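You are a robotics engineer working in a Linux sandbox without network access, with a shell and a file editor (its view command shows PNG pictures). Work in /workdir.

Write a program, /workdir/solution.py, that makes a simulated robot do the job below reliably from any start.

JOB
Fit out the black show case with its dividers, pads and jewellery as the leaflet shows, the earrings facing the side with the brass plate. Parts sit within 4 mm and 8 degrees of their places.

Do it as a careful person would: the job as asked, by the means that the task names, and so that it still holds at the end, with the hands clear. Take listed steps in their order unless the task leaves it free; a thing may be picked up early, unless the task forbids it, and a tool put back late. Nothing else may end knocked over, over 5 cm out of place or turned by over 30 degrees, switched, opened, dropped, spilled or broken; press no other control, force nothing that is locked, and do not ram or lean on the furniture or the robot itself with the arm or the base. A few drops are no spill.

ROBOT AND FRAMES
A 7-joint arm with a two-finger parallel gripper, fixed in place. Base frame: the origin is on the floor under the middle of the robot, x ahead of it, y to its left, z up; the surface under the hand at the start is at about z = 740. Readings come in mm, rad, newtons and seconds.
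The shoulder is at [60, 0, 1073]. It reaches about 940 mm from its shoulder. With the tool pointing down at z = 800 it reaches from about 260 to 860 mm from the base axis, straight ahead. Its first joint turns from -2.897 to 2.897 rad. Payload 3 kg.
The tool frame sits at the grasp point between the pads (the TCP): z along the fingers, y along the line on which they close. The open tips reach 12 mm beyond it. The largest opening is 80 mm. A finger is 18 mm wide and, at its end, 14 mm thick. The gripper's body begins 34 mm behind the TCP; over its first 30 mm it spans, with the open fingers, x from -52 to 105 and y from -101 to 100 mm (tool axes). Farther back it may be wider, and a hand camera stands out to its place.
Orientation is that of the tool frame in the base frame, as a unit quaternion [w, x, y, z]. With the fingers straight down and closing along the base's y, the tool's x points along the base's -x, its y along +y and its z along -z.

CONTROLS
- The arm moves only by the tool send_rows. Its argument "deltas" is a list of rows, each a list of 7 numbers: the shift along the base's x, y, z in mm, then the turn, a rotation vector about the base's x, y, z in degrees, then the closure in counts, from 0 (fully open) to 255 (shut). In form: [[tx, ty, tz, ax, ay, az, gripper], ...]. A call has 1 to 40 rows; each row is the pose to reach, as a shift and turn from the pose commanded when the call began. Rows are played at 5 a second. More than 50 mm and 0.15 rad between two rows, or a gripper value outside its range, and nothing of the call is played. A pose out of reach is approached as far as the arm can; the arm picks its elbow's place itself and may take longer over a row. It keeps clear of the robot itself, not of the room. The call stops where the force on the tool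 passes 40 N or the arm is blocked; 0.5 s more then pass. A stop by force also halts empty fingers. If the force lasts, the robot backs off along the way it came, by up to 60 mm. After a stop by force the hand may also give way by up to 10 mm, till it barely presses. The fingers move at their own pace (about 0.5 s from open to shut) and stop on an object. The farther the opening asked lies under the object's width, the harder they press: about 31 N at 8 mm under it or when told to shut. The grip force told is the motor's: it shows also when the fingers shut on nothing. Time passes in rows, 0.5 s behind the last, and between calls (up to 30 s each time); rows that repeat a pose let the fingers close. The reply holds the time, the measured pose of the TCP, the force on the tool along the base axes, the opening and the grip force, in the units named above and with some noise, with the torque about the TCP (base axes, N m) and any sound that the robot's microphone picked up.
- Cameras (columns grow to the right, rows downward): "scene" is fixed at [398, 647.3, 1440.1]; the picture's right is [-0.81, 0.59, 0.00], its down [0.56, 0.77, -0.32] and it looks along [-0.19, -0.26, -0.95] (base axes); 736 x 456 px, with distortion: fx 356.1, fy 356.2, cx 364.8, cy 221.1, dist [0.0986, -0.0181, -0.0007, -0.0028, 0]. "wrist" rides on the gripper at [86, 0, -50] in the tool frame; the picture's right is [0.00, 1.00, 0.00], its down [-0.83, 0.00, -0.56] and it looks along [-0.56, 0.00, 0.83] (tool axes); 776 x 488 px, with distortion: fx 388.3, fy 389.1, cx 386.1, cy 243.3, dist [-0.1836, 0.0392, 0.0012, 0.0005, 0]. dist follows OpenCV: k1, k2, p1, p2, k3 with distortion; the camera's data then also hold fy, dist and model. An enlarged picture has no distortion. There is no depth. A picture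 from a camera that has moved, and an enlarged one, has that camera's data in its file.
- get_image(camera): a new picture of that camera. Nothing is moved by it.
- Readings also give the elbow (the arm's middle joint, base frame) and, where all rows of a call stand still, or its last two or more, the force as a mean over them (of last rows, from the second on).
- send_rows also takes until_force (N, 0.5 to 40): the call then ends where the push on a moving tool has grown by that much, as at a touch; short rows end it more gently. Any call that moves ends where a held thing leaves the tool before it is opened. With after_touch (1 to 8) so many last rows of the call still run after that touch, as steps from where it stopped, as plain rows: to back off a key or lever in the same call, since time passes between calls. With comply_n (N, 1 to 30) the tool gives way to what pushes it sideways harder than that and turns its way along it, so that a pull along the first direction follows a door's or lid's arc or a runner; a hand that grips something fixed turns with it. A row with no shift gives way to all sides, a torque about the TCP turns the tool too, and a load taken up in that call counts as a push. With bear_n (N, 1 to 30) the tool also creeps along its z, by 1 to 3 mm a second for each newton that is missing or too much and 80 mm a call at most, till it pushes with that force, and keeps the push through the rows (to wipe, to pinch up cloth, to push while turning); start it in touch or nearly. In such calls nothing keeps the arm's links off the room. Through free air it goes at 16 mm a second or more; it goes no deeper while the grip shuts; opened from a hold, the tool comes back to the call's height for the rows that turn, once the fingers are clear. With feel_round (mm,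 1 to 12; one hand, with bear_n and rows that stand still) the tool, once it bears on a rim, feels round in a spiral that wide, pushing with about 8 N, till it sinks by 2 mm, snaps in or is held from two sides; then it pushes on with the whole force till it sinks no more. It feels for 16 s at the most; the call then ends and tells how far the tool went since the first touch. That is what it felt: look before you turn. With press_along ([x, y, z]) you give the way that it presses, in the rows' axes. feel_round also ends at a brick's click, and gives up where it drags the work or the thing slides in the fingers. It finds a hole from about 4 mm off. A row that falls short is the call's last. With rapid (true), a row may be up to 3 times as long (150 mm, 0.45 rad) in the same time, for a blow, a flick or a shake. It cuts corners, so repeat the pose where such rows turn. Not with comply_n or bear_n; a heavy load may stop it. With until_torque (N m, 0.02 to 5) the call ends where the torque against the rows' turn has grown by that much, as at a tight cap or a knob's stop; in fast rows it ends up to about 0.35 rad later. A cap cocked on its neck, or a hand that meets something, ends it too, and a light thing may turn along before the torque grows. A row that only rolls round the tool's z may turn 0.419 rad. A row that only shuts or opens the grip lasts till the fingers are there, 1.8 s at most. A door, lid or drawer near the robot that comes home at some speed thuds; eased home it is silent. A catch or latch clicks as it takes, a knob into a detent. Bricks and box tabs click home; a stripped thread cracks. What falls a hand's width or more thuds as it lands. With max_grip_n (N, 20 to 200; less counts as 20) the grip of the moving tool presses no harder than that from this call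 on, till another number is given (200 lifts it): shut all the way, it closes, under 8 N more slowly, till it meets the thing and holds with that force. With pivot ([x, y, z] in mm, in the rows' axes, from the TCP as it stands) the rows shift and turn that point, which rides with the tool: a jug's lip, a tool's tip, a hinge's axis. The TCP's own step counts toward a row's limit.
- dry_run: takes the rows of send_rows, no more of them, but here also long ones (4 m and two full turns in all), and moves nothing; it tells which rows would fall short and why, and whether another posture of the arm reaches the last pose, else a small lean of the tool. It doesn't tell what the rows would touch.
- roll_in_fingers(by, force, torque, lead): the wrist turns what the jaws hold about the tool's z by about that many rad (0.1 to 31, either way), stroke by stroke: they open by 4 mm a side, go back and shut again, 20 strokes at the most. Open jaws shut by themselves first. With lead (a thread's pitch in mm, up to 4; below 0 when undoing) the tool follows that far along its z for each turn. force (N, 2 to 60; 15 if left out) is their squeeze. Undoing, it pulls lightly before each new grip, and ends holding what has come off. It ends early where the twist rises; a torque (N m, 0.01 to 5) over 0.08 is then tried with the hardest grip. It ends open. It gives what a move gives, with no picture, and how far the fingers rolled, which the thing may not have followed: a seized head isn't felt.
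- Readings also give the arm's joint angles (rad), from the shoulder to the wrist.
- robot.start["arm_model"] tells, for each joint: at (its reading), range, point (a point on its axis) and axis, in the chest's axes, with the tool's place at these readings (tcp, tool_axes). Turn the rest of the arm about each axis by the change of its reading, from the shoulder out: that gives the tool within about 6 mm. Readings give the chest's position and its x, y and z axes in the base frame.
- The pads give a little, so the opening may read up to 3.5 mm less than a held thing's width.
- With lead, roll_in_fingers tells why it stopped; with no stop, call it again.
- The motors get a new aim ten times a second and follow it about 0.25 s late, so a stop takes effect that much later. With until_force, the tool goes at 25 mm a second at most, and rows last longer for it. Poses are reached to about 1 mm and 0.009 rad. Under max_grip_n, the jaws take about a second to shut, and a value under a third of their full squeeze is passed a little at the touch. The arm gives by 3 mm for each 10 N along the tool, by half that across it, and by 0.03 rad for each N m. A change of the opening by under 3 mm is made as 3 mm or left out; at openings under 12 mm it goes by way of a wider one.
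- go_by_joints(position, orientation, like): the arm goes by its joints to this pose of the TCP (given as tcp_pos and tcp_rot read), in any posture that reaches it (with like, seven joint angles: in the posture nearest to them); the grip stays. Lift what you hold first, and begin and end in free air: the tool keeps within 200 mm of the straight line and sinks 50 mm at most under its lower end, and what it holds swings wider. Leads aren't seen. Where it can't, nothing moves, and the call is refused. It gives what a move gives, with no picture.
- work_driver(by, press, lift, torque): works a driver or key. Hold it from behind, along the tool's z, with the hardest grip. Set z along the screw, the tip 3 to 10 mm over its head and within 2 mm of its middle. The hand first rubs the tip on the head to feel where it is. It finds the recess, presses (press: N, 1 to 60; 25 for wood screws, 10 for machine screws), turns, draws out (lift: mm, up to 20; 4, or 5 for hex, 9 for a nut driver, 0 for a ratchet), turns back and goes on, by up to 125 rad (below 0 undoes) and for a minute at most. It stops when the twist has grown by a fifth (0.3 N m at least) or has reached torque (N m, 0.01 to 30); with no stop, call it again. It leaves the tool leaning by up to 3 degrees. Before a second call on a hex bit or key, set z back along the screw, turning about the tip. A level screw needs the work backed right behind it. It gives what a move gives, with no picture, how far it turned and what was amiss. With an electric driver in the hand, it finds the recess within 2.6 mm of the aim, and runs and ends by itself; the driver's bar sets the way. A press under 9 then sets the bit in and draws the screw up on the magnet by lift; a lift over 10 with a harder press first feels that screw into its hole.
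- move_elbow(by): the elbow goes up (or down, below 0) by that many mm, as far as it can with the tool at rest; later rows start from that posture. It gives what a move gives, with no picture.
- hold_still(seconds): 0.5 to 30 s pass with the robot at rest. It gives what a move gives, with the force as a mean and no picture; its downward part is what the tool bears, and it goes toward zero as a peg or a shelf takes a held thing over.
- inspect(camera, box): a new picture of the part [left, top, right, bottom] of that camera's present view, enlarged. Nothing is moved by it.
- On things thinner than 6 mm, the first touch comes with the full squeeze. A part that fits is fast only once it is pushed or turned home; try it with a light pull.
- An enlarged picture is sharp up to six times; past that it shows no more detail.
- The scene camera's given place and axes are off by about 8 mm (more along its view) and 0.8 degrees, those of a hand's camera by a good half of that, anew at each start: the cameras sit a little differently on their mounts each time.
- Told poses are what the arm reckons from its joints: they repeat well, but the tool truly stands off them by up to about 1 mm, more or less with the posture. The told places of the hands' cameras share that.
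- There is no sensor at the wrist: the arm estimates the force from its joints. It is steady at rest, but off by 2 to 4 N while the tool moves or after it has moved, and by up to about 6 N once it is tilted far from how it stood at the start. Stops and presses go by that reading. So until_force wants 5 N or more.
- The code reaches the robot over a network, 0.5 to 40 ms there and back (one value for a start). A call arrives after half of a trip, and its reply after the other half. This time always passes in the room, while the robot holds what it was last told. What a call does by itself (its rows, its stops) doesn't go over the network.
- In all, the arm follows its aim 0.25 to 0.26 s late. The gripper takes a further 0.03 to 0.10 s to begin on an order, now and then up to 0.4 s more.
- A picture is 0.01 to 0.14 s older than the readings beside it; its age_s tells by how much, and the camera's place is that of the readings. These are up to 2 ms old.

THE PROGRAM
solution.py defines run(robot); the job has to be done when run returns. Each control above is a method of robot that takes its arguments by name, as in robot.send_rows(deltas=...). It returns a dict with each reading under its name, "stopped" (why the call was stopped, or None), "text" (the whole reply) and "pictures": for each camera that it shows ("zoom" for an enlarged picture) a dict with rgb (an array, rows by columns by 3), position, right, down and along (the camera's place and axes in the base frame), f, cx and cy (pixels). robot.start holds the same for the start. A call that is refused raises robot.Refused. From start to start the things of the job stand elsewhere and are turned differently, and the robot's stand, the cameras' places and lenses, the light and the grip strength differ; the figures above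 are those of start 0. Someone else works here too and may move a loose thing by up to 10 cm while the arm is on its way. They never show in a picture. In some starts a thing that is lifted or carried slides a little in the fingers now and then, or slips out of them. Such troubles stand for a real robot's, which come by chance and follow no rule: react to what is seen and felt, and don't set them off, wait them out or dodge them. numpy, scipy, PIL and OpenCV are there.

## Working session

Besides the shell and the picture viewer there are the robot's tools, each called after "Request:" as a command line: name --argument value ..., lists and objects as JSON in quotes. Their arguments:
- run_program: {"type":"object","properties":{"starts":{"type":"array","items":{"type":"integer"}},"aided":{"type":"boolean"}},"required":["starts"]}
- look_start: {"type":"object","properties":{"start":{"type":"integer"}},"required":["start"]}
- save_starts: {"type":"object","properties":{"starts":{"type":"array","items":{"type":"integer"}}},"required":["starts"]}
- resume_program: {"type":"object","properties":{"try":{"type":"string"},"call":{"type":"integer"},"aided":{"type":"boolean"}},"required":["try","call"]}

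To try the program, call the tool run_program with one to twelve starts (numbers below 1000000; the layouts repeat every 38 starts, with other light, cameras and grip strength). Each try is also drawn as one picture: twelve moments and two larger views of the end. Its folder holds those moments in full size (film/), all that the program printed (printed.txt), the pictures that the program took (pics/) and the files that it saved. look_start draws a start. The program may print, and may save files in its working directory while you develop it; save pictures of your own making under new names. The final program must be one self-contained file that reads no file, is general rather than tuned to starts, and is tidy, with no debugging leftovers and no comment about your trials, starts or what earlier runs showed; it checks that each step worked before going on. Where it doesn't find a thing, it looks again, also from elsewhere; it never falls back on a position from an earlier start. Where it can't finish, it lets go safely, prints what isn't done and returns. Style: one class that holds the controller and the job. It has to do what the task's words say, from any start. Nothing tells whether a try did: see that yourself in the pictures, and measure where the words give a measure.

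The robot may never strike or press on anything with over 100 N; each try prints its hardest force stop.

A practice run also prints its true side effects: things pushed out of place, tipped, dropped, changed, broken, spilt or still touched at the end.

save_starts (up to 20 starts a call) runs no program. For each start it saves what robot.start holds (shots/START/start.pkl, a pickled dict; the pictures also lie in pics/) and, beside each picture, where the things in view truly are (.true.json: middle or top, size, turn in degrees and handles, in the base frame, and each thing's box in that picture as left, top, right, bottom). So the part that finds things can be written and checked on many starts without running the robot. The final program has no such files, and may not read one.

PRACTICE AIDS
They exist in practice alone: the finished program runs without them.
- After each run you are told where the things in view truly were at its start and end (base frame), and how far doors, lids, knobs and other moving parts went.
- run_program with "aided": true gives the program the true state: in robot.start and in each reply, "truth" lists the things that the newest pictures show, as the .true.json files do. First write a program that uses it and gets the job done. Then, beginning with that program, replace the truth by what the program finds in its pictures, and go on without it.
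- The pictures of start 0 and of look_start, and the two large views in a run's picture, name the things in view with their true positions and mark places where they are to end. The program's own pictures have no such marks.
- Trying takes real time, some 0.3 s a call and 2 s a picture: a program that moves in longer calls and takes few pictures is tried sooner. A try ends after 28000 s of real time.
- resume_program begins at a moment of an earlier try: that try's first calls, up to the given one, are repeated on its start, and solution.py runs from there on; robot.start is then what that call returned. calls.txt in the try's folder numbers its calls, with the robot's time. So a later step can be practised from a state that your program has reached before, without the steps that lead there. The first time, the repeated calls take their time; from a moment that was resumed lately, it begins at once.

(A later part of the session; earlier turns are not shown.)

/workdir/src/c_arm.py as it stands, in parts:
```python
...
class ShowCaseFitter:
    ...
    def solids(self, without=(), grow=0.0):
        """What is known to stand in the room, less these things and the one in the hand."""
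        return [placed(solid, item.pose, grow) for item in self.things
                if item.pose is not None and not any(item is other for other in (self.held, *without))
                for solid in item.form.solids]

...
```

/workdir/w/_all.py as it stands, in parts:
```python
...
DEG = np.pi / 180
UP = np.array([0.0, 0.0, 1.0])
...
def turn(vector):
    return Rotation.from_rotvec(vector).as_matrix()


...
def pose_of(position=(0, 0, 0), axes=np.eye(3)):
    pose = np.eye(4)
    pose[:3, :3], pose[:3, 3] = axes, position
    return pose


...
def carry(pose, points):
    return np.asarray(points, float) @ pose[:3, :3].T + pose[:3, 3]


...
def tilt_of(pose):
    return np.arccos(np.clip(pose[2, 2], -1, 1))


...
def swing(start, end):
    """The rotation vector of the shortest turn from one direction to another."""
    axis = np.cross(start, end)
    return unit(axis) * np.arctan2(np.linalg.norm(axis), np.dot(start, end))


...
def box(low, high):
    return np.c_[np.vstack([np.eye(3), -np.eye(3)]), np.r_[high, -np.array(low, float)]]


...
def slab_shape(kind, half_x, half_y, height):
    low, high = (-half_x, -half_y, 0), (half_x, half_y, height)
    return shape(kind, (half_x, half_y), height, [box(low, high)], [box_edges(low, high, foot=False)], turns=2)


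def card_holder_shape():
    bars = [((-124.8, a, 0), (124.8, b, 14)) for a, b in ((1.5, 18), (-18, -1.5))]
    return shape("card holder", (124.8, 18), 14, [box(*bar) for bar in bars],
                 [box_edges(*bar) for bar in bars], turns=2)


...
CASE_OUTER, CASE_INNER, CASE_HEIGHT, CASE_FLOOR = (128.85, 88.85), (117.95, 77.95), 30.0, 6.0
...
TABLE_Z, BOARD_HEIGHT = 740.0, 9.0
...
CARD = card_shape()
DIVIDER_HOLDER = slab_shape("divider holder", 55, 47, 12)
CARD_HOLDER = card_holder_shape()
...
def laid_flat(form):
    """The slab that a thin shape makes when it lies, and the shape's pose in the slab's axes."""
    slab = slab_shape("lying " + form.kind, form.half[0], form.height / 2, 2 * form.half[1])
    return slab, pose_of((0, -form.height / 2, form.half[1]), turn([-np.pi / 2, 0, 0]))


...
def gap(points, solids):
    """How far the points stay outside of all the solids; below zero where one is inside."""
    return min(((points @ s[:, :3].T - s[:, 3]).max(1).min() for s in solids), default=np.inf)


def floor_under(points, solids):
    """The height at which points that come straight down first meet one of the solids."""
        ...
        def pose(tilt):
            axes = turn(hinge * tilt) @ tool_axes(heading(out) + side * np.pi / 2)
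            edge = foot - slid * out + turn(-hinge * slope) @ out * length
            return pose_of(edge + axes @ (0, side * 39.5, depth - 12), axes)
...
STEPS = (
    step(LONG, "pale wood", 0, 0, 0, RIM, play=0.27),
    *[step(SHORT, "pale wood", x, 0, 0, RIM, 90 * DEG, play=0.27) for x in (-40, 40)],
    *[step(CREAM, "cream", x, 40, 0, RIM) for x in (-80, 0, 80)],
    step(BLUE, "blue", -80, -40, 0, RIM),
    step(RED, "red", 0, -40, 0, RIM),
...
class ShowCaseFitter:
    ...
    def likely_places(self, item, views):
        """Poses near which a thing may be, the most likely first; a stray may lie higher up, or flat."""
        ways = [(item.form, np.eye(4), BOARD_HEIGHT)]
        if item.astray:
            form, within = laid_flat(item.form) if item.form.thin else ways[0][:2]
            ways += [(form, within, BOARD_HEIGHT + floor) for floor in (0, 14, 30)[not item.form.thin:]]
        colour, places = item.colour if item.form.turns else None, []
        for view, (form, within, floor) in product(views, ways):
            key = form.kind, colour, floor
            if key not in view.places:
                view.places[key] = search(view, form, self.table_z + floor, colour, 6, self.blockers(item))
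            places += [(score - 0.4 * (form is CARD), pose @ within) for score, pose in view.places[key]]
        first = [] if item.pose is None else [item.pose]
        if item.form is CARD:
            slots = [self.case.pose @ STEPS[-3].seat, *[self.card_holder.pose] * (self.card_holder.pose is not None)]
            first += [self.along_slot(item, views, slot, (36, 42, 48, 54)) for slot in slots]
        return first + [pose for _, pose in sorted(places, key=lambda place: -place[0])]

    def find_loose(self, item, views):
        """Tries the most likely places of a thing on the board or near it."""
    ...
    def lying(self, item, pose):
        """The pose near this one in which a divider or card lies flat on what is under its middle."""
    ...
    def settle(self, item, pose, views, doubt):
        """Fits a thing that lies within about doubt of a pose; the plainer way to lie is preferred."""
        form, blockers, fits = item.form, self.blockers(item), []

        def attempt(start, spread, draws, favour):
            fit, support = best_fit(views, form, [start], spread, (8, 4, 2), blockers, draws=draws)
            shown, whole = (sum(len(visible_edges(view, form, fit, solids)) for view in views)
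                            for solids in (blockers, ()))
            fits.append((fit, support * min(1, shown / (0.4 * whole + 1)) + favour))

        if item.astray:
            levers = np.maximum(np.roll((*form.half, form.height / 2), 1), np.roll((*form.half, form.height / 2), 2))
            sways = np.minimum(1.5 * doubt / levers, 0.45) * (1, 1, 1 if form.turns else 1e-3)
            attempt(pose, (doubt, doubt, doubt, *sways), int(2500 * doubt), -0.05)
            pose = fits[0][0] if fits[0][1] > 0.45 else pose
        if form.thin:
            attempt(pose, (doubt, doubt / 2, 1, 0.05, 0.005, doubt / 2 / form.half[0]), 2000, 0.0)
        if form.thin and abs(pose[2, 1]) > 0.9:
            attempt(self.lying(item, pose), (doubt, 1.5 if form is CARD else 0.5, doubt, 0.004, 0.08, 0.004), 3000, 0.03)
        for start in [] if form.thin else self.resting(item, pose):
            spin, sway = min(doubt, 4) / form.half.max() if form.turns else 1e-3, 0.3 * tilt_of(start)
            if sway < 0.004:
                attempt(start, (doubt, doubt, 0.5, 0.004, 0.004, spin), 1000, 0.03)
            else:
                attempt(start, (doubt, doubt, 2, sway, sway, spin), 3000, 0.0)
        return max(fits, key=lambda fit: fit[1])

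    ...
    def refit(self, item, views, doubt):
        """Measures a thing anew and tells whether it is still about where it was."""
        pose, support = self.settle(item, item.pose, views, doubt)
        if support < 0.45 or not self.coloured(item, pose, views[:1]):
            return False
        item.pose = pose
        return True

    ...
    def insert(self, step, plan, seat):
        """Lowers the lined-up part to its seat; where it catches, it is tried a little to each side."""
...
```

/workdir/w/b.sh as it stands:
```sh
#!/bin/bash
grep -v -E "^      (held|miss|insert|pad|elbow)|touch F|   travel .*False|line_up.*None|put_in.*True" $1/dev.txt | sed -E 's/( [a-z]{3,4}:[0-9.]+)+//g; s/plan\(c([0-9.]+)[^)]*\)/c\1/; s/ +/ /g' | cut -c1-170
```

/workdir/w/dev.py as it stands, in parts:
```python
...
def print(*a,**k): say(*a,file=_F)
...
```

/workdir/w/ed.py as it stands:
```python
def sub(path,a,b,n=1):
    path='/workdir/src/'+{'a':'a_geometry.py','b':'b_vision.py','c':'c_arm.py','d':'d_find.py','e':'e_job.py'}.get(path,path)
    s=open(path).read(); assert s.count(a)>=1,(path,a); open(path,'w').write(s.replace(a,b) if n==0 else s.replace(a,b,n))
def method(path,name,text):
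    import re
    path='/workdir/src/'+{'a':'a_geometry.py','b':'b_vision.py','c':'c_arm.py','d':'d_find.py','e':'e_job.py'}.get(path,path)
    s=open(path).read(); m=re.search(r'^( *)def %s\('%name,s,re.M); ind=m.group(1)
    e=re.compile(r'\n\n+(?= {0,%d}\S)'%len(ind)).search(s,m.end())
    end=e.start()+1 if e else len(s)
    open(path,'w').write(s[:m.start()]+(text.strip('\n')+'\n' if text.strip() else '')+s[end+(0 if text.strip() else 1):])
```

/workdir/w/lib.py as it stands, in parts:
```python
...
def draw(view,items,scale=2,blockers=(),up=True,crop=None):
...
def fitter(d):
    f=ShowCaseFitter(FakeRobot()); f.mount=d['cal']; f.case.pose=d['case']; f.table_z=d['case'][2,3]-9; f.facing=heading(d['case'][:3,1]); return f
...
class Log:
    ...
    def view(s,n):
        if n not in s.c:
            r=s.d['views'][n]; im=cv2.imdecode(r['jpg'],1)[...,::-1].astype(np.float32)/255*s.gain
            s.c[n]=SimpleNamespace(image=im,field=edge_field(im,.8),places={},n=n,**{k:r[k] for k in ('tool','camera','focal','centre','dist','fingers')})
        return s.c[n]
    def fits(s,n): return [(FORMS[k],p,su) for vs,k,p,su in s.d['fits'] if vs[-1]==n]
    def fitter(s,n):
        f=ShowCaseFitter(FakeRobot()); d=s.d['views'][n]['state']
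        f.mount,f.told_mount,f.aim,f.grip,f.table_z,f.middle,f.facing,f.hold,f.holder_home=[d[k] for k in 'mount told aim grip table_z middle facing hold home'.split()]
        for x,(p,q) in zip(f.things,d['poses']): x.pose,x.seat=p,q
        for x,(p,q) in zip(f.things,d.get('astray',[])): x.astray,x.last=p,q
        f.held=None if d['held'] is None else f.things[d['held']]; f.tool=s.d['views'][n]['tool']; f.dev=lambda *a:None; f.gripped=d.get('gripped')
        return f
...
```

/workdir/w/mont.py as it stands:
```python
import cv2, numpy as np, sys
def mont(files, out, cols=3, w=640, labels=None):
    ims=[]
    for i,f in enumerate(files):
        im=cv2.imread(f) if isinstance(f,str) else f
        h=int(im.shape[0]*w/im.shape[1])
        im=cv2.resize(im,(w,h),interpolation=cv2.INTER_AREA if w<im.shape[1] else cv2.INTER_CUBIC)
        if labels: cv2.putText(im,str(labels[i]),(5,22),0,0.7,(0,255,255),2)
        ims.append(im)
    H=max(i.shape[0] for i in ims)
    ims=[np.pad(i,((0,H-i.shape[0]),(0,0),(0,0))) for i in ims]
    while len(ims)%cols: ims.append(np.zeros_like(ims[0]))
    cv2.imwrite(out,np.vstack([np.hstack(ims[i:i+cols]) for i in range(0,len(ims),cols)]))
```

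```bash
cd /workdir; cat runs/037_start251/dev.txt | sed -E 's/( [a-z]{3,4}:[0-9.]+)+//g; s/ +/ /g; s/array//g' | cut -c1-200
```

```text
 take pink card plan(c1.0 lean 0/0 yaw -45/-45 open 22) -> True open 1.0 v1
 view_of [651,119,759] 330 -> None v1
P(653.2 120.2 752.5 y-45.18 t90.0) (([290. , -80.2, 13.4]), 0, 90, [749.0, 754.0])
 ! call 431 stopped in row 19: touch F [-0.8, -1.9, 1.5] open 9.9 at [630.5, 97.5, 766.3] 
down 0.7154412612965189 [-0.8 -1.9 1.5] (([290. , -80.2, 13.4]), 0, 90, [749.0, 754.0])
drag 10 6 moved [40.24 0.44 -0.09] F [-2.5 1.7 6.6] None (([321.8, -81. , 13.5]), 25, 90, [749.0, 754.0])
 after (([321.8, -81. , 13.5]), 25, 90, [749.0, 754.0])
 refit pink card 7 -> False v12
 ! call 472 stopped in row 19: touch F [-0.8, -0.5, 1.8] open 0.0 at [652.6, 74.4, 766.2] 
down 1.1861584432891732 [-0.8 -0.5 1.8] (([321.8, -81. , 13.5]), 25, 90, [749.0, 754.0])
drag 0 4 moved [-39.6 0.2 0.09] F [ 1.5 -3.9 3.6] None (([290.7, -82.3, 13.4]), 1, 90, [749.0, 754.0])
 after (([290.7, -82.3, 13.4]), 1, 90, [749.0, 754.0])
 refit pink card 7 -> False v23
 ! call 513 stopped in row 17: touch F [-0.4, -2.1, 2.0] open 9.9 at [628.4, 95.5, 766.6] 
down 1.2694010422954989 [-0.4 -2.1 2. ] (([290.7, -82.3, 13.4]), 1, 90, [749.0, 754.0])
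drag 10 7 moved [ 39.14 -71.54 -0.23] F [-0.6 2.6 8. ] None (([ 321.7, -138.9, 13.5]), -1, 90, [749.0, 754.0])
 after (([ 322.4, -139.7, 13.5]), -1, 90, [749.0, 754.0])
 refit pink card 7 -> False v34
 ! call 556 stopped in row 19: touch F [-1.0, -0.9, 3.1] open 76.2 at [611.7, 32.7, 761.0] 
 touch 0.96
 ! call 575 stopped in row 18: touch F [-0.9, -1.0, 2.8] open 79.2 at [601.2, 5.5, 780.8] 
 touch 1.84
h 1.8424571240182104
0 (([ 333.7, -153.8, 13.5]), 6, 90, [749.0, 754.0]) [ -0.88 -12.4 26.84] lag [-0.81 0.37 0.01] v 42
3 (([ 333. , -148.9, 13.5]), 6, 90, [749.0, 754.0]) [ -0.12 -14.57 27.95] lag [-0.4 -0.22 -0.47] v 43
6 (([ 332.3, -143.9, 14.5]), 6, 85, [747.0, 758.0]) [ 0.05 -18.21 34.51] lag [-0.42 -0.06 -0.19] v 44
9 (([ 331.6, -139. , 17.5]), 6, 76, [746.0, 766.0]) [ 0.34 -25.99 39.15] lag [-0.35 0.31 0.39] v 45
12 (([ 330.9, -132.6, 22.5]), 6, 66, [746.0, 777.0]) [ 0.18 -31.98 41.19] lag [-0.58 -0.16 0.06] v 46
15 (([ 330.9, -128.3, 28.5]), 6, 54, [746.0, 788.0]) [ -0.13 -35.75 42.74] lag [-0.41 -0. -0.21] v 47
18 (([ 330.2, -123.4, 34.5]), 6, 40, [747.0, 799.0]) [ -0.08 -37.64 43.38] lag [-0.22 0.15 0.11] v 48
21 (([ 328.8, -116.3, 39.5]), 6, 24, [748.0, 808.0]) [ 0.73 -40.6 42.98] lag [-0.2 -0.1 -0.06] v 49
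24 (([ 328.8, -116.3, 39.5]), 6, 24, [748.0, 808.0]) [ 0.62 -40.3 37.85] lag [-0.29 0.16 -0.2 ] v 50
70 70.2 (([ 328.8, -116.3, 39.5]), 6, 24, [748.0, 808.0]) [ 0.4 -35.63 38.31]
61 61.3 (([ 328.8, -116.3, 39.5]), 6, 24, [748.0, 808.0]) [ 0.44 -31.47 38.44]
52 52.3 (([ 328.8, -116.3, 39.5]), 6, 24, [748.0, 808.0]) [ 0.36 -26.48 37.96]
43 43.4 (([ 328.8, -116.3, 39.5]), 6, 24, [748.0, 808.0]) [ 0.75 -22.31 38.31]
34 34.2 (([ 328.8, -116.3, 39.5]), 6, 23, [748.0, 808.0]) [ 0.63 -17.88 37.79]
25 25.3 (([ 329.5, -117. , 39.5]), 6, 23, [748.0, 808.0]) [ 0.19 -13.87 37.96]
16 16.3 (([ 329.5, -117. , 39.5]), 6, 23, [748.0, 809.0]) [ 0.24 -9.68 37.66]
7 0.6 (([ 328.8, -113.5, 40.5]), 6, 25, [749.0, 809.0]) [ 0.41 -2.02 38.92]
 ! call 632 stopped in row 7: touch F [-0.4, -0.8, 1.6] open 0.6 at [630.9, 99.5, 813.3] 
 view_of [651,119,759] 330 -> None v58
 ! call 658 stopped in row 20: touch F [-1.5, -1.6, 2.2] open 10.4 at [631.3, 100.8, 766.5] 
down 1.3566547507102769 [-1.5 -1.6 2.2] (([289.3, -76.7, 13.4]), 0, 90, [749.0, 754.0])
drag 10 7 moved [ 41.26 -75.37 -0.33] F [-0.3 2.8 7.4] None (([ 323.8, -142.5, 13.5]), 0, 90, [749.0, 754.0])
 after (([ 324.5, -143.2, 13.5]), 0, 90, [749.0, 754.0])
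 refit pink card 7 -> False v68
 ! call 703 stopped in row 18: touch F [0.5, -1.3, 0.9] open 79.4 at [601.3, 21.0, 781.0] 
 touch 2.01
h 2.0093811137663806
0 (([ 324.6, -105. , 39.5]), 0, 24, [747.0, 808.0]) [ 0.69 -39.92 38.88] lag [ 0.82 -0.3 0.04] v 74
70 70.4 (([ 324.6, -105. , 39.5]), 0, 24, [747.0, 808.0]) [ 0.16 -35.36 38.71]
61 60.5 (([ 324.6, -105. , 39.5]), 0, 24, [747.0, 808.0]) [ 0.63 -30.1 38.74]
52 52.5 (([ 324.6, -105. , 39.5]), 0, 24, [748.0, 808.0]) [ 0.72 -26.45 39.04]
43 43.4 (([ 323.9, -105.7, 39.5]), 0, 24, [747.0, 808.0]) [ 0.68 -21.92 38.09]
34 34.4 (([ 324.6, -105. , 39.5]), 0, 23, [748.0, 808.0]) [ 0.36 -17.66 39.1 ]
25 25.4 (([ 323.9, -105.7, 39.5]), 0, 24, [748.0, 808.0]) [ 1.45 -13.14 38.47]
16 16.3 (([ 323.9, -105.7, 39.5]), 0, 23, [748.0, 808.0]) [ 1.91 -9.21 38.68]
7 0.6 (([ 323.2, -102.2, 39.5]), 0, 24, [747.0, 808.0]) [ 1.83 -1.18 39.38]
 ! call 736 stopped in row 7: touch F [-4.2, -1.3, 7.2] open 0.6 at [631.7, 98.9, 814.0] 
 view_of [651,119,759] 330 -> None v82
end t 1124 real 544
```

```bash
cd /workdir; for r in 267 279 274; do echo "#### $r"; bash w/b.sh runs/036_start$r | tail -n +2 | grep -v "^ seat\|check_seat.*True" | tail -22 | cut -c1-160; done
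```

```text
#### 267
 push_clear pale wood short -> False v45
 STRAY pale wood short found [541.08 -7.47 740.02] tilt 102 board [ 208. -180. 1.] truth ([540.0, -8.0, 742.0], 135.0, 90, [740.0, 744.0])
 stand_up pale wood short -> False v47
 touch 0.707
 push_clear pale wood short -> True v47
 STRAY pale wood short found [600.62 -68.34 741.71] tilt 102 board [ 293. -180. 3.] truth ([600.0, -69.0, 742.0], 135.0, 90, [740.0, 744.0])
 stand_up pale wood short -> False v49
 touch 0.643
 push_clear pale wood short -> True v49
 STRAY pale wood short found [ 639.99 -108.81 740.69] tilt 91 board [ 350. -181. 2.] truth ([640.0, -109.0, 742.0], 135.0, 90, [740.0, 744.0])
 stand_up pale wood short -> False v51
 touch 0.743
 push_clear pale wood short -> True v51
 STRAY pale wood short found [580.55 -47.51 741.29] tilt 102 board [ 264. -180. 3.] truth ([580.0, -48.0, 742.0], 135.0, 90, [740.0, 744.0])
 stand_up pale wood short -> False v53
 push_clear pale wood short -> False v53
 STRAY pale wood short found [580.48 -47.51 741.29] tilt 102 board [ 264. -180. 3.] truth ([580.0, -48.0, 742.0], 135.0, 90, [740.0, 744.0])
 stand_up pale wood short -> False v55
 push_clear pale wood short -> False v55
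 fit_part short/pale wood -> False v55
FAILED short pale wood
end t 780 real 1059
#### 279
== step 0 long/pale wood call 32 t 39 real 110
 take pale wood long c0.7 -> True open 3.2 v9
DROP pale wood long row 5 at [642.4 357.4 836.8] call 45
 put_in long/pale wood c0.7 -> False v9
 refit pale wood long 7 -> False v14
 STRAY pale wood long found [585.66 365.7 765.32] tilt 15 board [ 5. 30. 25.] truth ([563.0, 352.0, 790.0], -45.0, 0, [779.0, 801.0])
 take pale wood long c1.6 -> False open 15.9 v20
 STRAY pale wood long found [590.9 369.68 767.7 ] tilt 52 board [ 6. 37. 28.] truth ([563.0, 352.0, 790.0], -45.0, 0, [779.0, 801.0])
 stand_up pale wood long -> False v22
 push_clear pale wood long -> False v22
 refit pale wood long 7 -> False v24
 refit pale wood long 7 -> False v29
 refit pale wood long 7 -> False v34
 refit pale wood long 7 -> False v41
 retreat P(329.8 267.2 1040.3 y-135.33 t179.7) P(329.9 267.6 1040.1 y-135.28 t180.0) [0.763,-0.482,0.019,2.64]
 refit pale wood long 7 -> False v46
 examine pale wood long -> None v46
 STRAY pale wood long MISSING [574.12 357.49 765.06] tilt -1 board [ 3. 16. 25.] truth ([563.0, 352.0, 790.0], -45.0, 0, [779.0, 801.0])
 fit_part long/pale wood -> False v46
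FAILED long pale wood
end t 460 real 581
#### 274
 touch 12.4
 push_clear pale wood long -> True v34
 STRAY pale wood long found [395.71 392.28 777.46] tilt 85 board [-86. 15. 38.] truth ([452.0, 337.0, 769.0], -45.0, 90, [755.0, 784.0])
 stand_up pale wood long -> False v36
 touch 12.4
 push_clear pale wood long -> True v36
 STRAY pale wood long found [395.74 392.18 777.6 ] tilt 85 board [-86. 15. 38.] truth ([452.0, 337.0, 769.0], -45.0, 90, [755.0, 784.0])
 stand_up pale wood long -> False v38
 touch 12.3
 push_clear pale wood long -> True v38
 retreat P(329.6 267.1 1038.9 y-135.48 t179.9) P(330.1 267.3 1039.3 y-135.30 t180.0) [0.763,-0.482,0.017,2.64]
 STRAY pale wood long found [395.8 392.54 777.58] tilt 84 board [-87. 16. 38.] truth ([452.0, 337.0, 769.0], -45.0, 90, [755.0, 784.0])
 stand_up pale wood long -> False v40
 touch 12.2
 push_clear pale wood long -> True v40
 STRAY pale wood long found [395.78 392.43 777.52] tilt 85 board [-86. 16. 38.] truth ([452.0, 337.0, 769.0], -45.0, 90, [755.0, 784.0])
 stand_up pale wood long -> False v42
 touch 12.5
 push_clear pale wood long -> True v42
 fit_part long/pale wood -> False v42
FAILED long pale wood
end t 449 real 404
```

```bash
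cd /workdir; bash w/b.sh runs/036_start267 | grep -n "DROP\|STRAY\|take\|== step\|push_\|stand_up" | head -22 | cut -c1-160; echo; bash w/b.sh runs/036_start274 | grep -n "DROP\|STRAY\|take\|== step\|push_\|stand_up" | head -10 | cut -c1-160; cat w/show.py w/t33.py
```

```text
2:== step 0 long/pale wood call 32 t 38 real 100
3: take pale wood long c0.8 -> True open 3.3 v9
6:== step 1 short/pale wood call 60 t 101 real 149
7: take pale wood short c1.2 -> True open 3.3 v15
8:DROP pale wood short row 8 at [496.5 272. 832.3] call 72
10: STRAY pale wood short found [466.41 251.25 774.34] tilt 100 board [-28. -51. 35.] truth ([467.0, 251.0, 775.0], -84.0, 99, [761.0, 790.0])
11: take pale wood short c5.5 -> True open 20.9 v21
13: stand_up pale wood short -> True v21
14: STRAY pale wood short found [451.29 84.36 744.6 ] tilt 70 board [ 80. -179. 6.] truth ([451.0, 84.0, 746.0], 135.0, 62, [739.0, 753.0])
15: push_upright pale wood short P(457.6 90.6 738.8 y-45.22 t0.1) -> True v23
16: stand_up pale wood short -> True v23
18: STRAY pale wood short found [457.04 89.66 750.46] tilt 8 board [ 80. -171. 12.] truth ([457.0, 89.0, 751.0], 135.0, 11, [740.0, 762.0])
19: take pale wood short c1.2 -> False open 15.8 v34
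20: STRAY pale wood short found [454.18 86.65 753.68] tilt 35 board [ 80. -175. 15.] truth ([457.0, 89.0, 751.0], 135.0, 11, [740.0, 762.0])
21: stand_up pale wood short -> False v36
23: push_clear pale wood short -> True v36
25: STRAY pale wood short found [479.19 52.2 740.87] tilt 90 board [ 122. -182. 2.] truth ([479.0, 52.0, 742.0], 135.0, 90, [740.0, 744.0])
26: stand_up pale wood short -> False v43
29: push_clear pale wood short -> True v43
31: STRAY pale wood short found [541.61 -6.91 739.93] tilt 75 board [ 208. -179. 1.] truth ([540.0, -8.0, 742.0], 135.0, 90, [740.0, 744.0])
32: stand_up pale wood short -> False v45
33: push_clear pale wood short -> False v45

2:== step 0 long/pale wood call 32 t 38 real 100
4: take pale wood long c0.7 -> True open 3.1 v9
5:DROP pale wood long row 4 at [528. 329.6 836.1] call 48
7: STRAY pale wood long found [456.88 331.31 781.13] tilt 86 board [-0. 16. 42.] truth ([457.0, 332.0, 781.0], -45.0, 90, [779.0, 783.0])
8: stand_up pale wood long -> False v14
10: push_clear pale wood long -> True v14
11: STRAY pale wood long found [395.41 392.32 777.52] tilt 84 board [-87. 15. 38.] truth ([452.0, 337.0, 769.0], -44.0, 90, [755.0, 784.0])
12: stand_up pale wood long -> False v16
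14: push_clear pale wood long -> True v16
15: STRAY pale wood long found [395.43 392.06 778.07] tilt 85 board [-86. 15. 39.] truth ([452.0, 337.0, 769.0], -45.0, 90, [755.0, 784.0])
import sys; sys.path.insert(0,'/workdir/w')
from lib import *
L=Log(sys.argv[1]); ns=[int(x) for x in sys.argv[2].split(',')]; cols=int(sys.argv[3]) if len(sys.argv)>3 else 2; w=int(sys.argv[4]) if len(sys.argv)>4 else 776
mont([L.show(n,1) for n in ns],'/workdir/w/m.png',cols,w,ns)
import sys,time; sys.path.insert(0,'/workdir/w')
from lib import *
def test(run,n,name,L=None):
    """n: first of the three look_round views"""
    L=L or Log(run); f=L.fitter(n); it=[p for p in f.parts if p.name==name][0]; it.pose=None; it.astray=True; f.opening=20; B=inverse(f.board.pose); t0=time.time()
    vs=[L.view(k) for k in (n+2,n+1,n)]; f.spot(vs)
    T=[(t['centre'],t['tilt'],t['foot_top_z']) for k in (n,n+1,n+2) for t in L.d['views'][k]['truth'] or [] if name.split()[0]+' earring' in t['name']][:1]
    if it.pose is None: print(name,'MISSING',T); return
    f.right_way_round(it,vs)
    print(name,carry(it.pose,CARD.middle),'board',carry(B,carry(it.pose,CARD.middle)),'y',it.pose[:3,1]@f.board.pose[:3,:3],'z',it.pose[:3,2]@f.board.pose[:3,:3],T,'%.0fs'%(time.time()-t0))
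    act(f,it)
def act(f,it):
    herd=f.herd; B=inverse(f.board.pose); t0=time.time(); st=[s for s in STEPS if s.colour==it.colour and s.form is CARD][0]
    def h(item,start,goal,axis,span):
        r=herd(item,start,goal,axis,span)
        if r: print('    herd',carry(B,start[:3,3]).round(),carry(B,goal[:3,3]).round(),axis)
        return r
    f.herd=h; f.open_to=lambda *a:None; f.touch_down=lambda p:None; f.examine=lambda x:[1]; f.relocate=lambda i,p,v:print('    relocate width',p.grip.width,'scoop' if p.path else '','cost %.1f'%p.cost,'to',carry(B,carry(p.goal,CARD.middle)))
    g=f.goals(st); p=f.plan(it,g,st) or f.plan_scoop(it,it.pose,g,st)
    print('   ',('direct','scoop' if p.path else '',round(p.cost,1)) if p else f.make_accessible(it,None,st),'%.0fs'%(time.time()-t0))
if __name__=='__main__':
    L=Log(sys.argv[1])
    for a in sys.argv[2:]: n,c=a.split(':'); test(sys.argv[1],int(n),c+' card',L)
```

```bash
cd /workdir; cat > w/t40.py <<'E'
# offline benchmark: find + refit of stray thin things from logged look_round triples and close pairs
import sys,time,glob,os; sys.path.insert(0,'/workdir/w')
from lib import *
def cases(run):
    L=Log(run); V=L.d['views']; out=[]; seen=[]
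    for n in range(4,len(V)):
        for i in range(5,21):
            a=[V[k]['state']['astray'][i][0] for k in range(n-4,n+1)]; p=[V[k]['state']['poses'][i][0] for k in range(n-4,n+1)]
            form=STEPS[i-5].form
            if form.thin and all(a) and all(x is None for x in p[1:3]) and p[3] is not None and p[4] is not None and np.allclose(p[3],p[4]) and V[n]['state']['held'] is None:
                key=STEPS[i-5].colour+' earring' if form is CARD else form.kind
                c=carry(p[4],form.middle); ts=[t for k in (n,n-1,n-2) for t in V[k]['truth'] or [] if key in t['name']]
                if not ts: continue
                t=min(ts,key=lambda t:np.linalg.norm(c-t['centre']))
                if any(np.linalg.norm(np.subtract(t['centre'],s['centre']))<3 and abs(t['tilt']-s['tilt'])<5 for s in seen): continue
                seen.append(t); out.append((n,i,t,[k for k in (n-2,n-3,n-4) if V[k]['state']['poses'][i][0] is None]))
    return L,out
def err(it,t):
    if it.pose is None: return 'MISSING'
    e=carry(it.pose,it.form.middle)-t['centre']; ti=tilt_of(it.pose)/DEG; dt=min(abs(ti-t['tilt']),abs(180-ti-t['tilt']))
    return '%s%s dt%.0f'%('BAD ' if np.linalg.norm(e)>4.5 or dt>8 else '',e.round(1),dt)
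if __name__=='__main__':
  for run in sys.argv[1:]:
    run=os.path.basename(run); L,C=cases(run)
    for n,i,t,wide in C:
        f=L.fitter(n); it=f.things[i]; t0=time.time(); it.pose=None
        it.pose=f.find_loose(it,[L.view(k) for k in wide]); a=err(it,t)
        ok=it.pose is not None and f.refit(it,[L.view(n),L.view(n-1)],7)
        print(run[:3],run[-3:],n,it.form.kind,'tilt',t['tilt'],'z',t['centre'][2],'| find',a,'| refit',ok,err(it,t),'%.0fs'%(time.time()-t0),flush=True)
E
export OMP_NUM_THREADS=1; (python w/t40.py runs/036_start{254,257,267} runs/025_* > /tmp/b1.txt 2>&1 &  python w/t40.py runs/036_start{271,274,279} runs/024_* > /tmp/b2.txt 2>&1; wait); cat /tmp/b1.txt /tmp/b2.txt | sed 's/  */ /g'
```

```text
036 254 22 short tilt 90 z 763.0 | find [ 0.6 -0.4 0.2] dt0 | refit True [ 0.6 -0.3 -0.1] dt0 10s
036 254 40 short tilt 0 z 765.0 | find BAD [1.8 1.6 0.2] dt10 | refit True [ 0.2 0.4 -0.5] dt0 20s
036 254 107 card tilt 98 z 768.0 | find [0.9 0. 0.9] dt0 | refit True [ 0.9 -0. 1.2] dt0 41s
036 254 114 card tilt 103 z 765.0 | find [ 0.4 -0.4 1.6] dt1 | refit True [ 0.4 -0.4 1.7] dt0 48s
036 254 121 card tilt 103 z 764.0 | find [ 0.5 -0.3 2.3] dt0 | refit True [ 0.5 -0.2 2.2] dt0 49s
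036 254 202 card tilt 23 z 801.0 | find [1.3 1. 0.1] dt0 | refit True [1.3 1. 0.1] dt0 16s
036 254 216 card tilt 105 z 757.0 | find [ 0.1 -0.4 1.8] dt0 | refit True [-0.2 -0.5 1.7] dt1 20s
036 254 223 card tilt 90 z 752.0 | find [0.5 0.2 0.5] dt0 | refit True [ 0.1 -0.1 1.2] dt0 20s
036 257 19 short tilt 90 z 763.0 | find [ 0.3 -0.2 0.7] dt0 | refit True [ 0.1 -0.3 0.2] dt0 9s
036 257 97 card tilt 6 z 785.0 | find [ 1. 0.6 -0.1] dt0 | refit True [1.1 0.9 0.4] dt1 40s
036 257 111 card tilt 6 z 785.0 | find [0.7 1.4 1. ] dt0 | refit True [0.6 1.6 0.6] dt0 17s
036 257 124 card tilt 106 z 758.0 | find [0.1 0.2 2. ] dt0 | refit True [-0.2 0.3 1.9] dt0 20s
036 257 131 card tilt 90 z 752.0 | find [-0.6 0.4 1.3] dt0 | refit True [-0.5 0.1 1.8] dt0 20s
036 257 145 card tilt 90 z 752.0 | find [-0.4 0.3 2.1] dt0 | refit True [-0.3 0.1 2.3] dt0 12s
036 257 154 card tilt 90 z 752.0 | find [-0.2 0.1 1.8] dt0 | refit True [-0. 0. 2.] dt0 20s
036 267 20 short tilt 99 z 775.0 | find [-0.5 -0.1 -0.5] dt0 | refit True [-0.6 0.2 -0.7] dt1 23s
036 267 30 short tilt 11 z 751.0 | find [-0.3 0.4 -1.1] dt2 | refit True [ 0.1 0.7 -0.5] dt3 9s
036 267 43 short tilt 90 z 742.0 | find BAD [ 0.1 0.4 -0.4] dt9 | refit True [ 0.2 0.2 -1.1] dt0 22s
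025 267 15 long tilt 0 z 766.0 | find [-0.3 -0.2 0.2] dt0 | refit True BAD [ 4.1 -0.2 -3.1] dt3 9s
025 267 30 short tilt 90 z 763.0 | find [ 0. -0.3 -0.3] dt0 | refit True [-0. -0.5 -0.4] dt0 10s
025 267 47 short tilt 90 z 763.0 | find [-0.4 -0. -0.2] dt0 | refit True [-0.5 -0. -0.3] dt0 25s
025 271 15 long tilt 0 z 766.0 | find BAD [ 3.6 -2.3 1.8] dt0 | refit True BAD [-0.3 -6.9 8.1] dt3 9s
025 271 36 short tilt 90 z 763.0 | find [0.5 0.4 1. ] dt0 | refit True [0.6 0.3 0.9] dt0 9s
025 271 52 short tilt 90 z 751.0 | find [1.1 0.4 0.8] dt0 | refit True [0.8 0.1 1. ] dt0 10s
025 275 34 short tilt 106 z 773.0 | find BAD [-1.7 0.4 -1.2] dt10 | refit True [-1.2 0.4 -0.1] dt1 23s
025 275 53 short tilt 90 z 763.0 | find [-1.1 0.8 -0.1] dt0 | refit True [-1.1 0.9 -0.6] dt0 9s
025 279 14 long tilt 0 z 790.0 | find BAD [ -0.4 2. -11.4] dt5 | refit True [-0.3 0.1 -0.7] dt1 26s
025 279 26 short tilt 90 z 763.0 | find [-0.5 0.4 -0.6] dt0 | refit True [-0.5 0.2 -1. ] dt0 9s
025 279 56 short tilt 90 z 781.0 | find [ 0. -0.2 -0.6] dt0 | refit True [ 0.4 -0.1 -1. ] dt0 10s
036 271 26 short tilt 90 z 763.0 | find [0.8 0.1 0.7] dt0 | refit True [0.9 0.2 0. ] dt0 10s
036 271 103 card tilt 4 z 794.0 | find BAD [4. 3. 2.6] dt7 | refit True [1.9 0.9 0.6] dt0 46s
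036 271 119 card tilt 90 z 781.0 | find [ 1. -0.2 3.1] dt0 | refit True [0.7 0. 2.6] dt0 21s
036 271 130 card tilt 92 z 781.0 | find [ 0.8 -0. 2.9] dt1 | refit True [1.1 0.4 3.1] dt1 49s
036 274 14 long tilt 90 z 781.0 | find [ 0. -0.4 -0.4] dt7 | refit True [-0.1 -0.7 0.1] dt4 10s
036 279 14 long tilt 0 z 790.0 | find BAD [ -1.5 1.8 -14. ] dt8 | refit False BAD [ -1.5 1.8 -14. ] dt8 28s
```

```bash
cd /workdir; cat > /tmp/e.py <<'E'
import sys; sys.path.insert(0,'/workdir/w')
from ed import *
sub('a','''def card_holder_shape():''','''def divider_holder_shape():
    slab, sides = slab_shape("divider holder", 55, 47, 12), (-47, -37.3, -32.7, -2.3, 2.3, 32.7, 37.3, 47)
    slab.solids = [box((-55, -47, 0), (55, 47, 5)),
                   *[box((-55, a, 0), (55, b, 12)) for a, b in zip(sides[::2], sides[1::2])]]
    return slab


def card_holder_shape():''')
sub('a','''DIVIDER_HOLDER = slab_shape("divider holder", 55, 47, 12)''','''DIVIDER_HOLDER = divider_holder_shape()''')
sub('d','''        if item.astray:
            form, within = laid_flat(item.form) if item.form.thin else ways[0][:2]
            ways += [(form, within, BOARD_HEIGHT + floor) for floor in (0, 14, 30)[not item.form.thin:]]
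''','''        if item.astray:
            ways += [(item.form, np.eye(4), BOARD_HEIGHT + floor) for floor in (CASE_HEIGHT, 14)[:2 - item.form.thin]]
        if item.astray and item.form.thin:
            ways += [(*laid_flat(item.form), BOARD_HEIGHT + floor) for floor in (0, 14, CASE_HEIGHT)]
''')
method('d','lying','''
    def squared(self, item, pose):
        """The pose near this one in which a divider or card lies flat, or stands, on what is under its middle."""
        form, axis = item.form, 1 if abs(pose[2, 1]) > 0.7 else 2
        side, middle = np.sign(pose[2, axis]), carry(pose, form.middle)
        axes = turn(swing(pose[:3, axis], side * UP)) @ pose[:3, :3]
        core = middle + 0.5 * (form.edges[:, :3] - form.middle) @ axes.T
        floor = max(self.table_z, floor_under(core, self.solids([item])))
        height = form.height / 2 if axis == 2 else form.half[1] + 3 * (form is CARD and side > 0)
        return pose_of((*middle[:2], floor + height) - axes @ form.middle, axes)

    def unrest(self, item, pose):
        """How far a thing at a pose would hang in the air or be sunk into something."""
        points = carry(pose, item.form.edges[:, :3] * (0.97, 1, 1))
        return abs(min(gap(points, self.solids([item])), points[:, 2].min() - self.table_z))
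''')
sub('d','''            fits.append((fit, support * min(1, shown / (0.4 * whole + 1)) + favour))
''','''            favour -= 0.03 * np.clip(self.unrest(item, fit) - 2 - 2 * (form is CARD), 0, 6) if item.astray else 0
            fits.append((fit, support * min(1, shown / (0.4 * whole + 1)) + favour))
''')
sub('d','''        if item.astray:
            levers =''','''        if form.thin:
            attempt(pose, (doubt, doubt / 2, 1, 0.05, 0.005, doubt / 2 / form.half[0]), 2000, 0.0)
        if item.astray:
            levers =''')
sub('d','''            pose = fits[0][0] if fits[0][1] > 0.45 else pose
        if form.thin:
            attempt(pose, (doubt, doubt / 2, 1, 0.05, 0.005, doubt / 2 / form.half[0]), 2000, 0.0)
        if form.thin and abs(pose[2, 1]) > 0.9:
            attempt(self.lying(item, pose), (doubt, 1.5 if form is CARD else 0.5, doubt, 0.004, 0.08, 0.004), 3000, 0.03)
''','''            pose = fits[-1][0] if fits[-1][1] > 0.4 else pose
        if form.thin and abs(pose[2, 1]) > 0.9:
            spread = (doubt, 1.5 if form is CARD else 0.5, doubt, 0.004, 0.08, 0.004)
            attempt(self.squared(item, pose), spread, 3000, 0.03)
        if form.thin and item.astray and abs(pose[2, 2]) > 0.8:
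            attempt(self.squared(item, pose), (doubt, doubt, 0.7, 0.08, 0.004, 0.05), 3000, 0.02)
''')
E
python /tmp/e.py
python - <<'E'
s=open('/workdir/w/t40.py').read()
s=s.replace("if __name__=='__main__':","""EXTRA={'036_start267':[(36,6),(45,6),(47,6),(49,6),(53,6)],'036_start274':[(16,5)],'036_start279':[(19,5)]}
if __name__=='__main__':""")
s+="""    for n,i in EXTRA.get(run,[]):
        f=L.fitter(n); it=[x for x in f.parts if x.astray][0]; t=min([t for t in L.d['views'][n]['truth'] if it.form.kind in t['name']],key=lambda t:np.linalg.norm(it.pose[:3,3]-t['centre']))
        a=err(it,t); ok=f.refit(it,[L.view(n),L.view(n-1)],7); print(run[:3],run[-3:],n,'extra',t['tilt'],'from',a,'| refit',ok,err(it,t),flush=True)
"""
open('/workdir/w/t40.py','w').write(s)
E
cat > w/bench.sh <<'E'
export OMP_NUM_THREADS=1; cd /workdir
python w/t40.py runs/036_start{254,267} runs/025_* > /tmp/b1.txt 2>&1 &  python w/t40.py runs/036_start{257,271,274,279} "$@" > /tmp/b2.txt 2>&1; wait; cat /tmp/b1.txt /tmp/b2.txt | sed 's/  */ /g' > /tmp/b.txt; wc -l /tmp/b.txt; grep -E "BAD|MISS|extra|False|Error|Trace" /tmp/b.txt
E
bash w/bench.sh
```

```text
42 /tmp/b.txt
036 254 40 short tilt 0 z 765.0 | find BAD [157.3 91.5 1.5] dt7 | refit True BAD [157.2 91.4 1.3] dt7 17s
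036 267 36 extra 11 from BAD [-0.2 1.5 10.3] dt1 | refit True [-0.1 0.6 -0.6] dt3
036 267 45 extra 90 from BAD [ 2.6 -3.6 -1.1] dt0 | refit True [ 1.5 0.9 -0.8] dt0
036 267 47 extra 90 from BAD [ 1.6 1.1 -2.1] dt15 | refit True [ 0.8 0.3 -3.1] dt0
036 267 49 extra 90 from BAD [ 4.5 -2.3 -2. ] dt12 | refit True BAD [ 0.6 0.7 -0.3] dt12
036 267 53 extra 90 from BAD [-3.3 3.2 -1.3] dt1 | refit True BAD [ 0.7 0.5 -0.9] dt14
025 271 15 long tilt 0 z 766.0 | find BAD [ 4.3 -3. 1.7] dt0 | refit True BAD [-0.4 4.8 0.7] dt9 11s
025 275 34 short tilt 106 z 773.0 | find BAD [-1.7 0.4 -1.2] dt11 | refit True [-1.2 0.4 -0.1] dt1 28s
036 274 16 extra 90 from BAD [-59.2 57.5 12.1] dt4 | refit True BAD [-56.6 55.3 8.5] dt6
036 279 19 extra 0 from BAD [ 17.5 9.3 -28.3] dt27 | refit True BAD [ 17.5 18.4 -24.4] dt12
```

```bash
cd /workdir; cat > /tmp/t.py <<'E'
import sys; sys.path.insert(0,'/workdir/w')
from t40 import *
ims=[]
for run,N in (('036_start254',40),('025_start271',15)):
    L,C=cases(run); n,i,t,wide=[c for c in C if c[0]==N][0]
    f=L.fitter(n); it=f.things[i]; it.pose=None; st=f.settle
    def s2(item,pose,views,doubt):
        r=st(item,pose,views,doubt); print('  ',carry(pose,item.form.middle)-t['centre'],'->',carry(r[0],item.form.middle)-t['centre'],'%.0f %.2f unrest %.1f'%(tilt_of(r[0])/DEG,r[1],f.unrest(item,r[0]))); return r
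    f.settle=s2; print(run,[(p.name,p.pose is not None,p.seat is not None) for p in f.parts[:3]])
    it.pose=f.find_loose(it,[L.view(k) for k in wide]); ims.append(draw(L.view(wide[0]),[(it.form,it.pose)],1))
    f.refit(it,[L.view(n),L.view(n-1)],7); ims.append(draw(L.view(n),[(it.form,it.pose)],1))
mont(ims,'/workdir/w/m.png',2,640,list('abcd'))
E
OMP_NUM_THREADS=1 python /tmp/t.py
```

```text
036_start254 [('pale wood long', True, True), ('pale wood short', True, True), ('pale wood short', False, False)]
   [237.86 187.19 -14.12] -> [239.99 183.41  -3.23] 93 0.36 unrest 6.1
   [227.15 177.69  -0.12] -> [234.82 186.89  10.53] 129 0.44 unrest 17.7
   [220.52 159.92  15.88] -> [225.89 162.17  19.41] 42 0.71 unrest 1.8
   [184.74 249.03 -14.12] -> [192.92 256.1   -7.13] 45 0.64 unrest 2.4
   [110.55 133.76  24.88] -> [107.53 131.72   8.62] 5 0.83 unrest 1.0
   [173.32 207.73  15.88] -> [163.51 222.    15.91] 90 0.66 unrest 0.0
   [159.47 100.03  -5.12] -> [157.3   91.5    1.53] 7 0.94 unrest 4.2
   [157.3   91.5    1.53] -> [157.19  91.37   1.29] 7 0.80 unrest 4.2
025_start271 [('pale wood long', False, False), ('pale wood short', True, False), ('pale wood short', True, False)]
   [ 6.73 -0.59 -5.47] -> [ 4.34 -3.01  1.75] 0 0.90 unrest 4.4
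   [ 4.34 -3.01  1.75] -> [-0.43  4.77  0.7 ] 9 0.95 unrest 4.0
```

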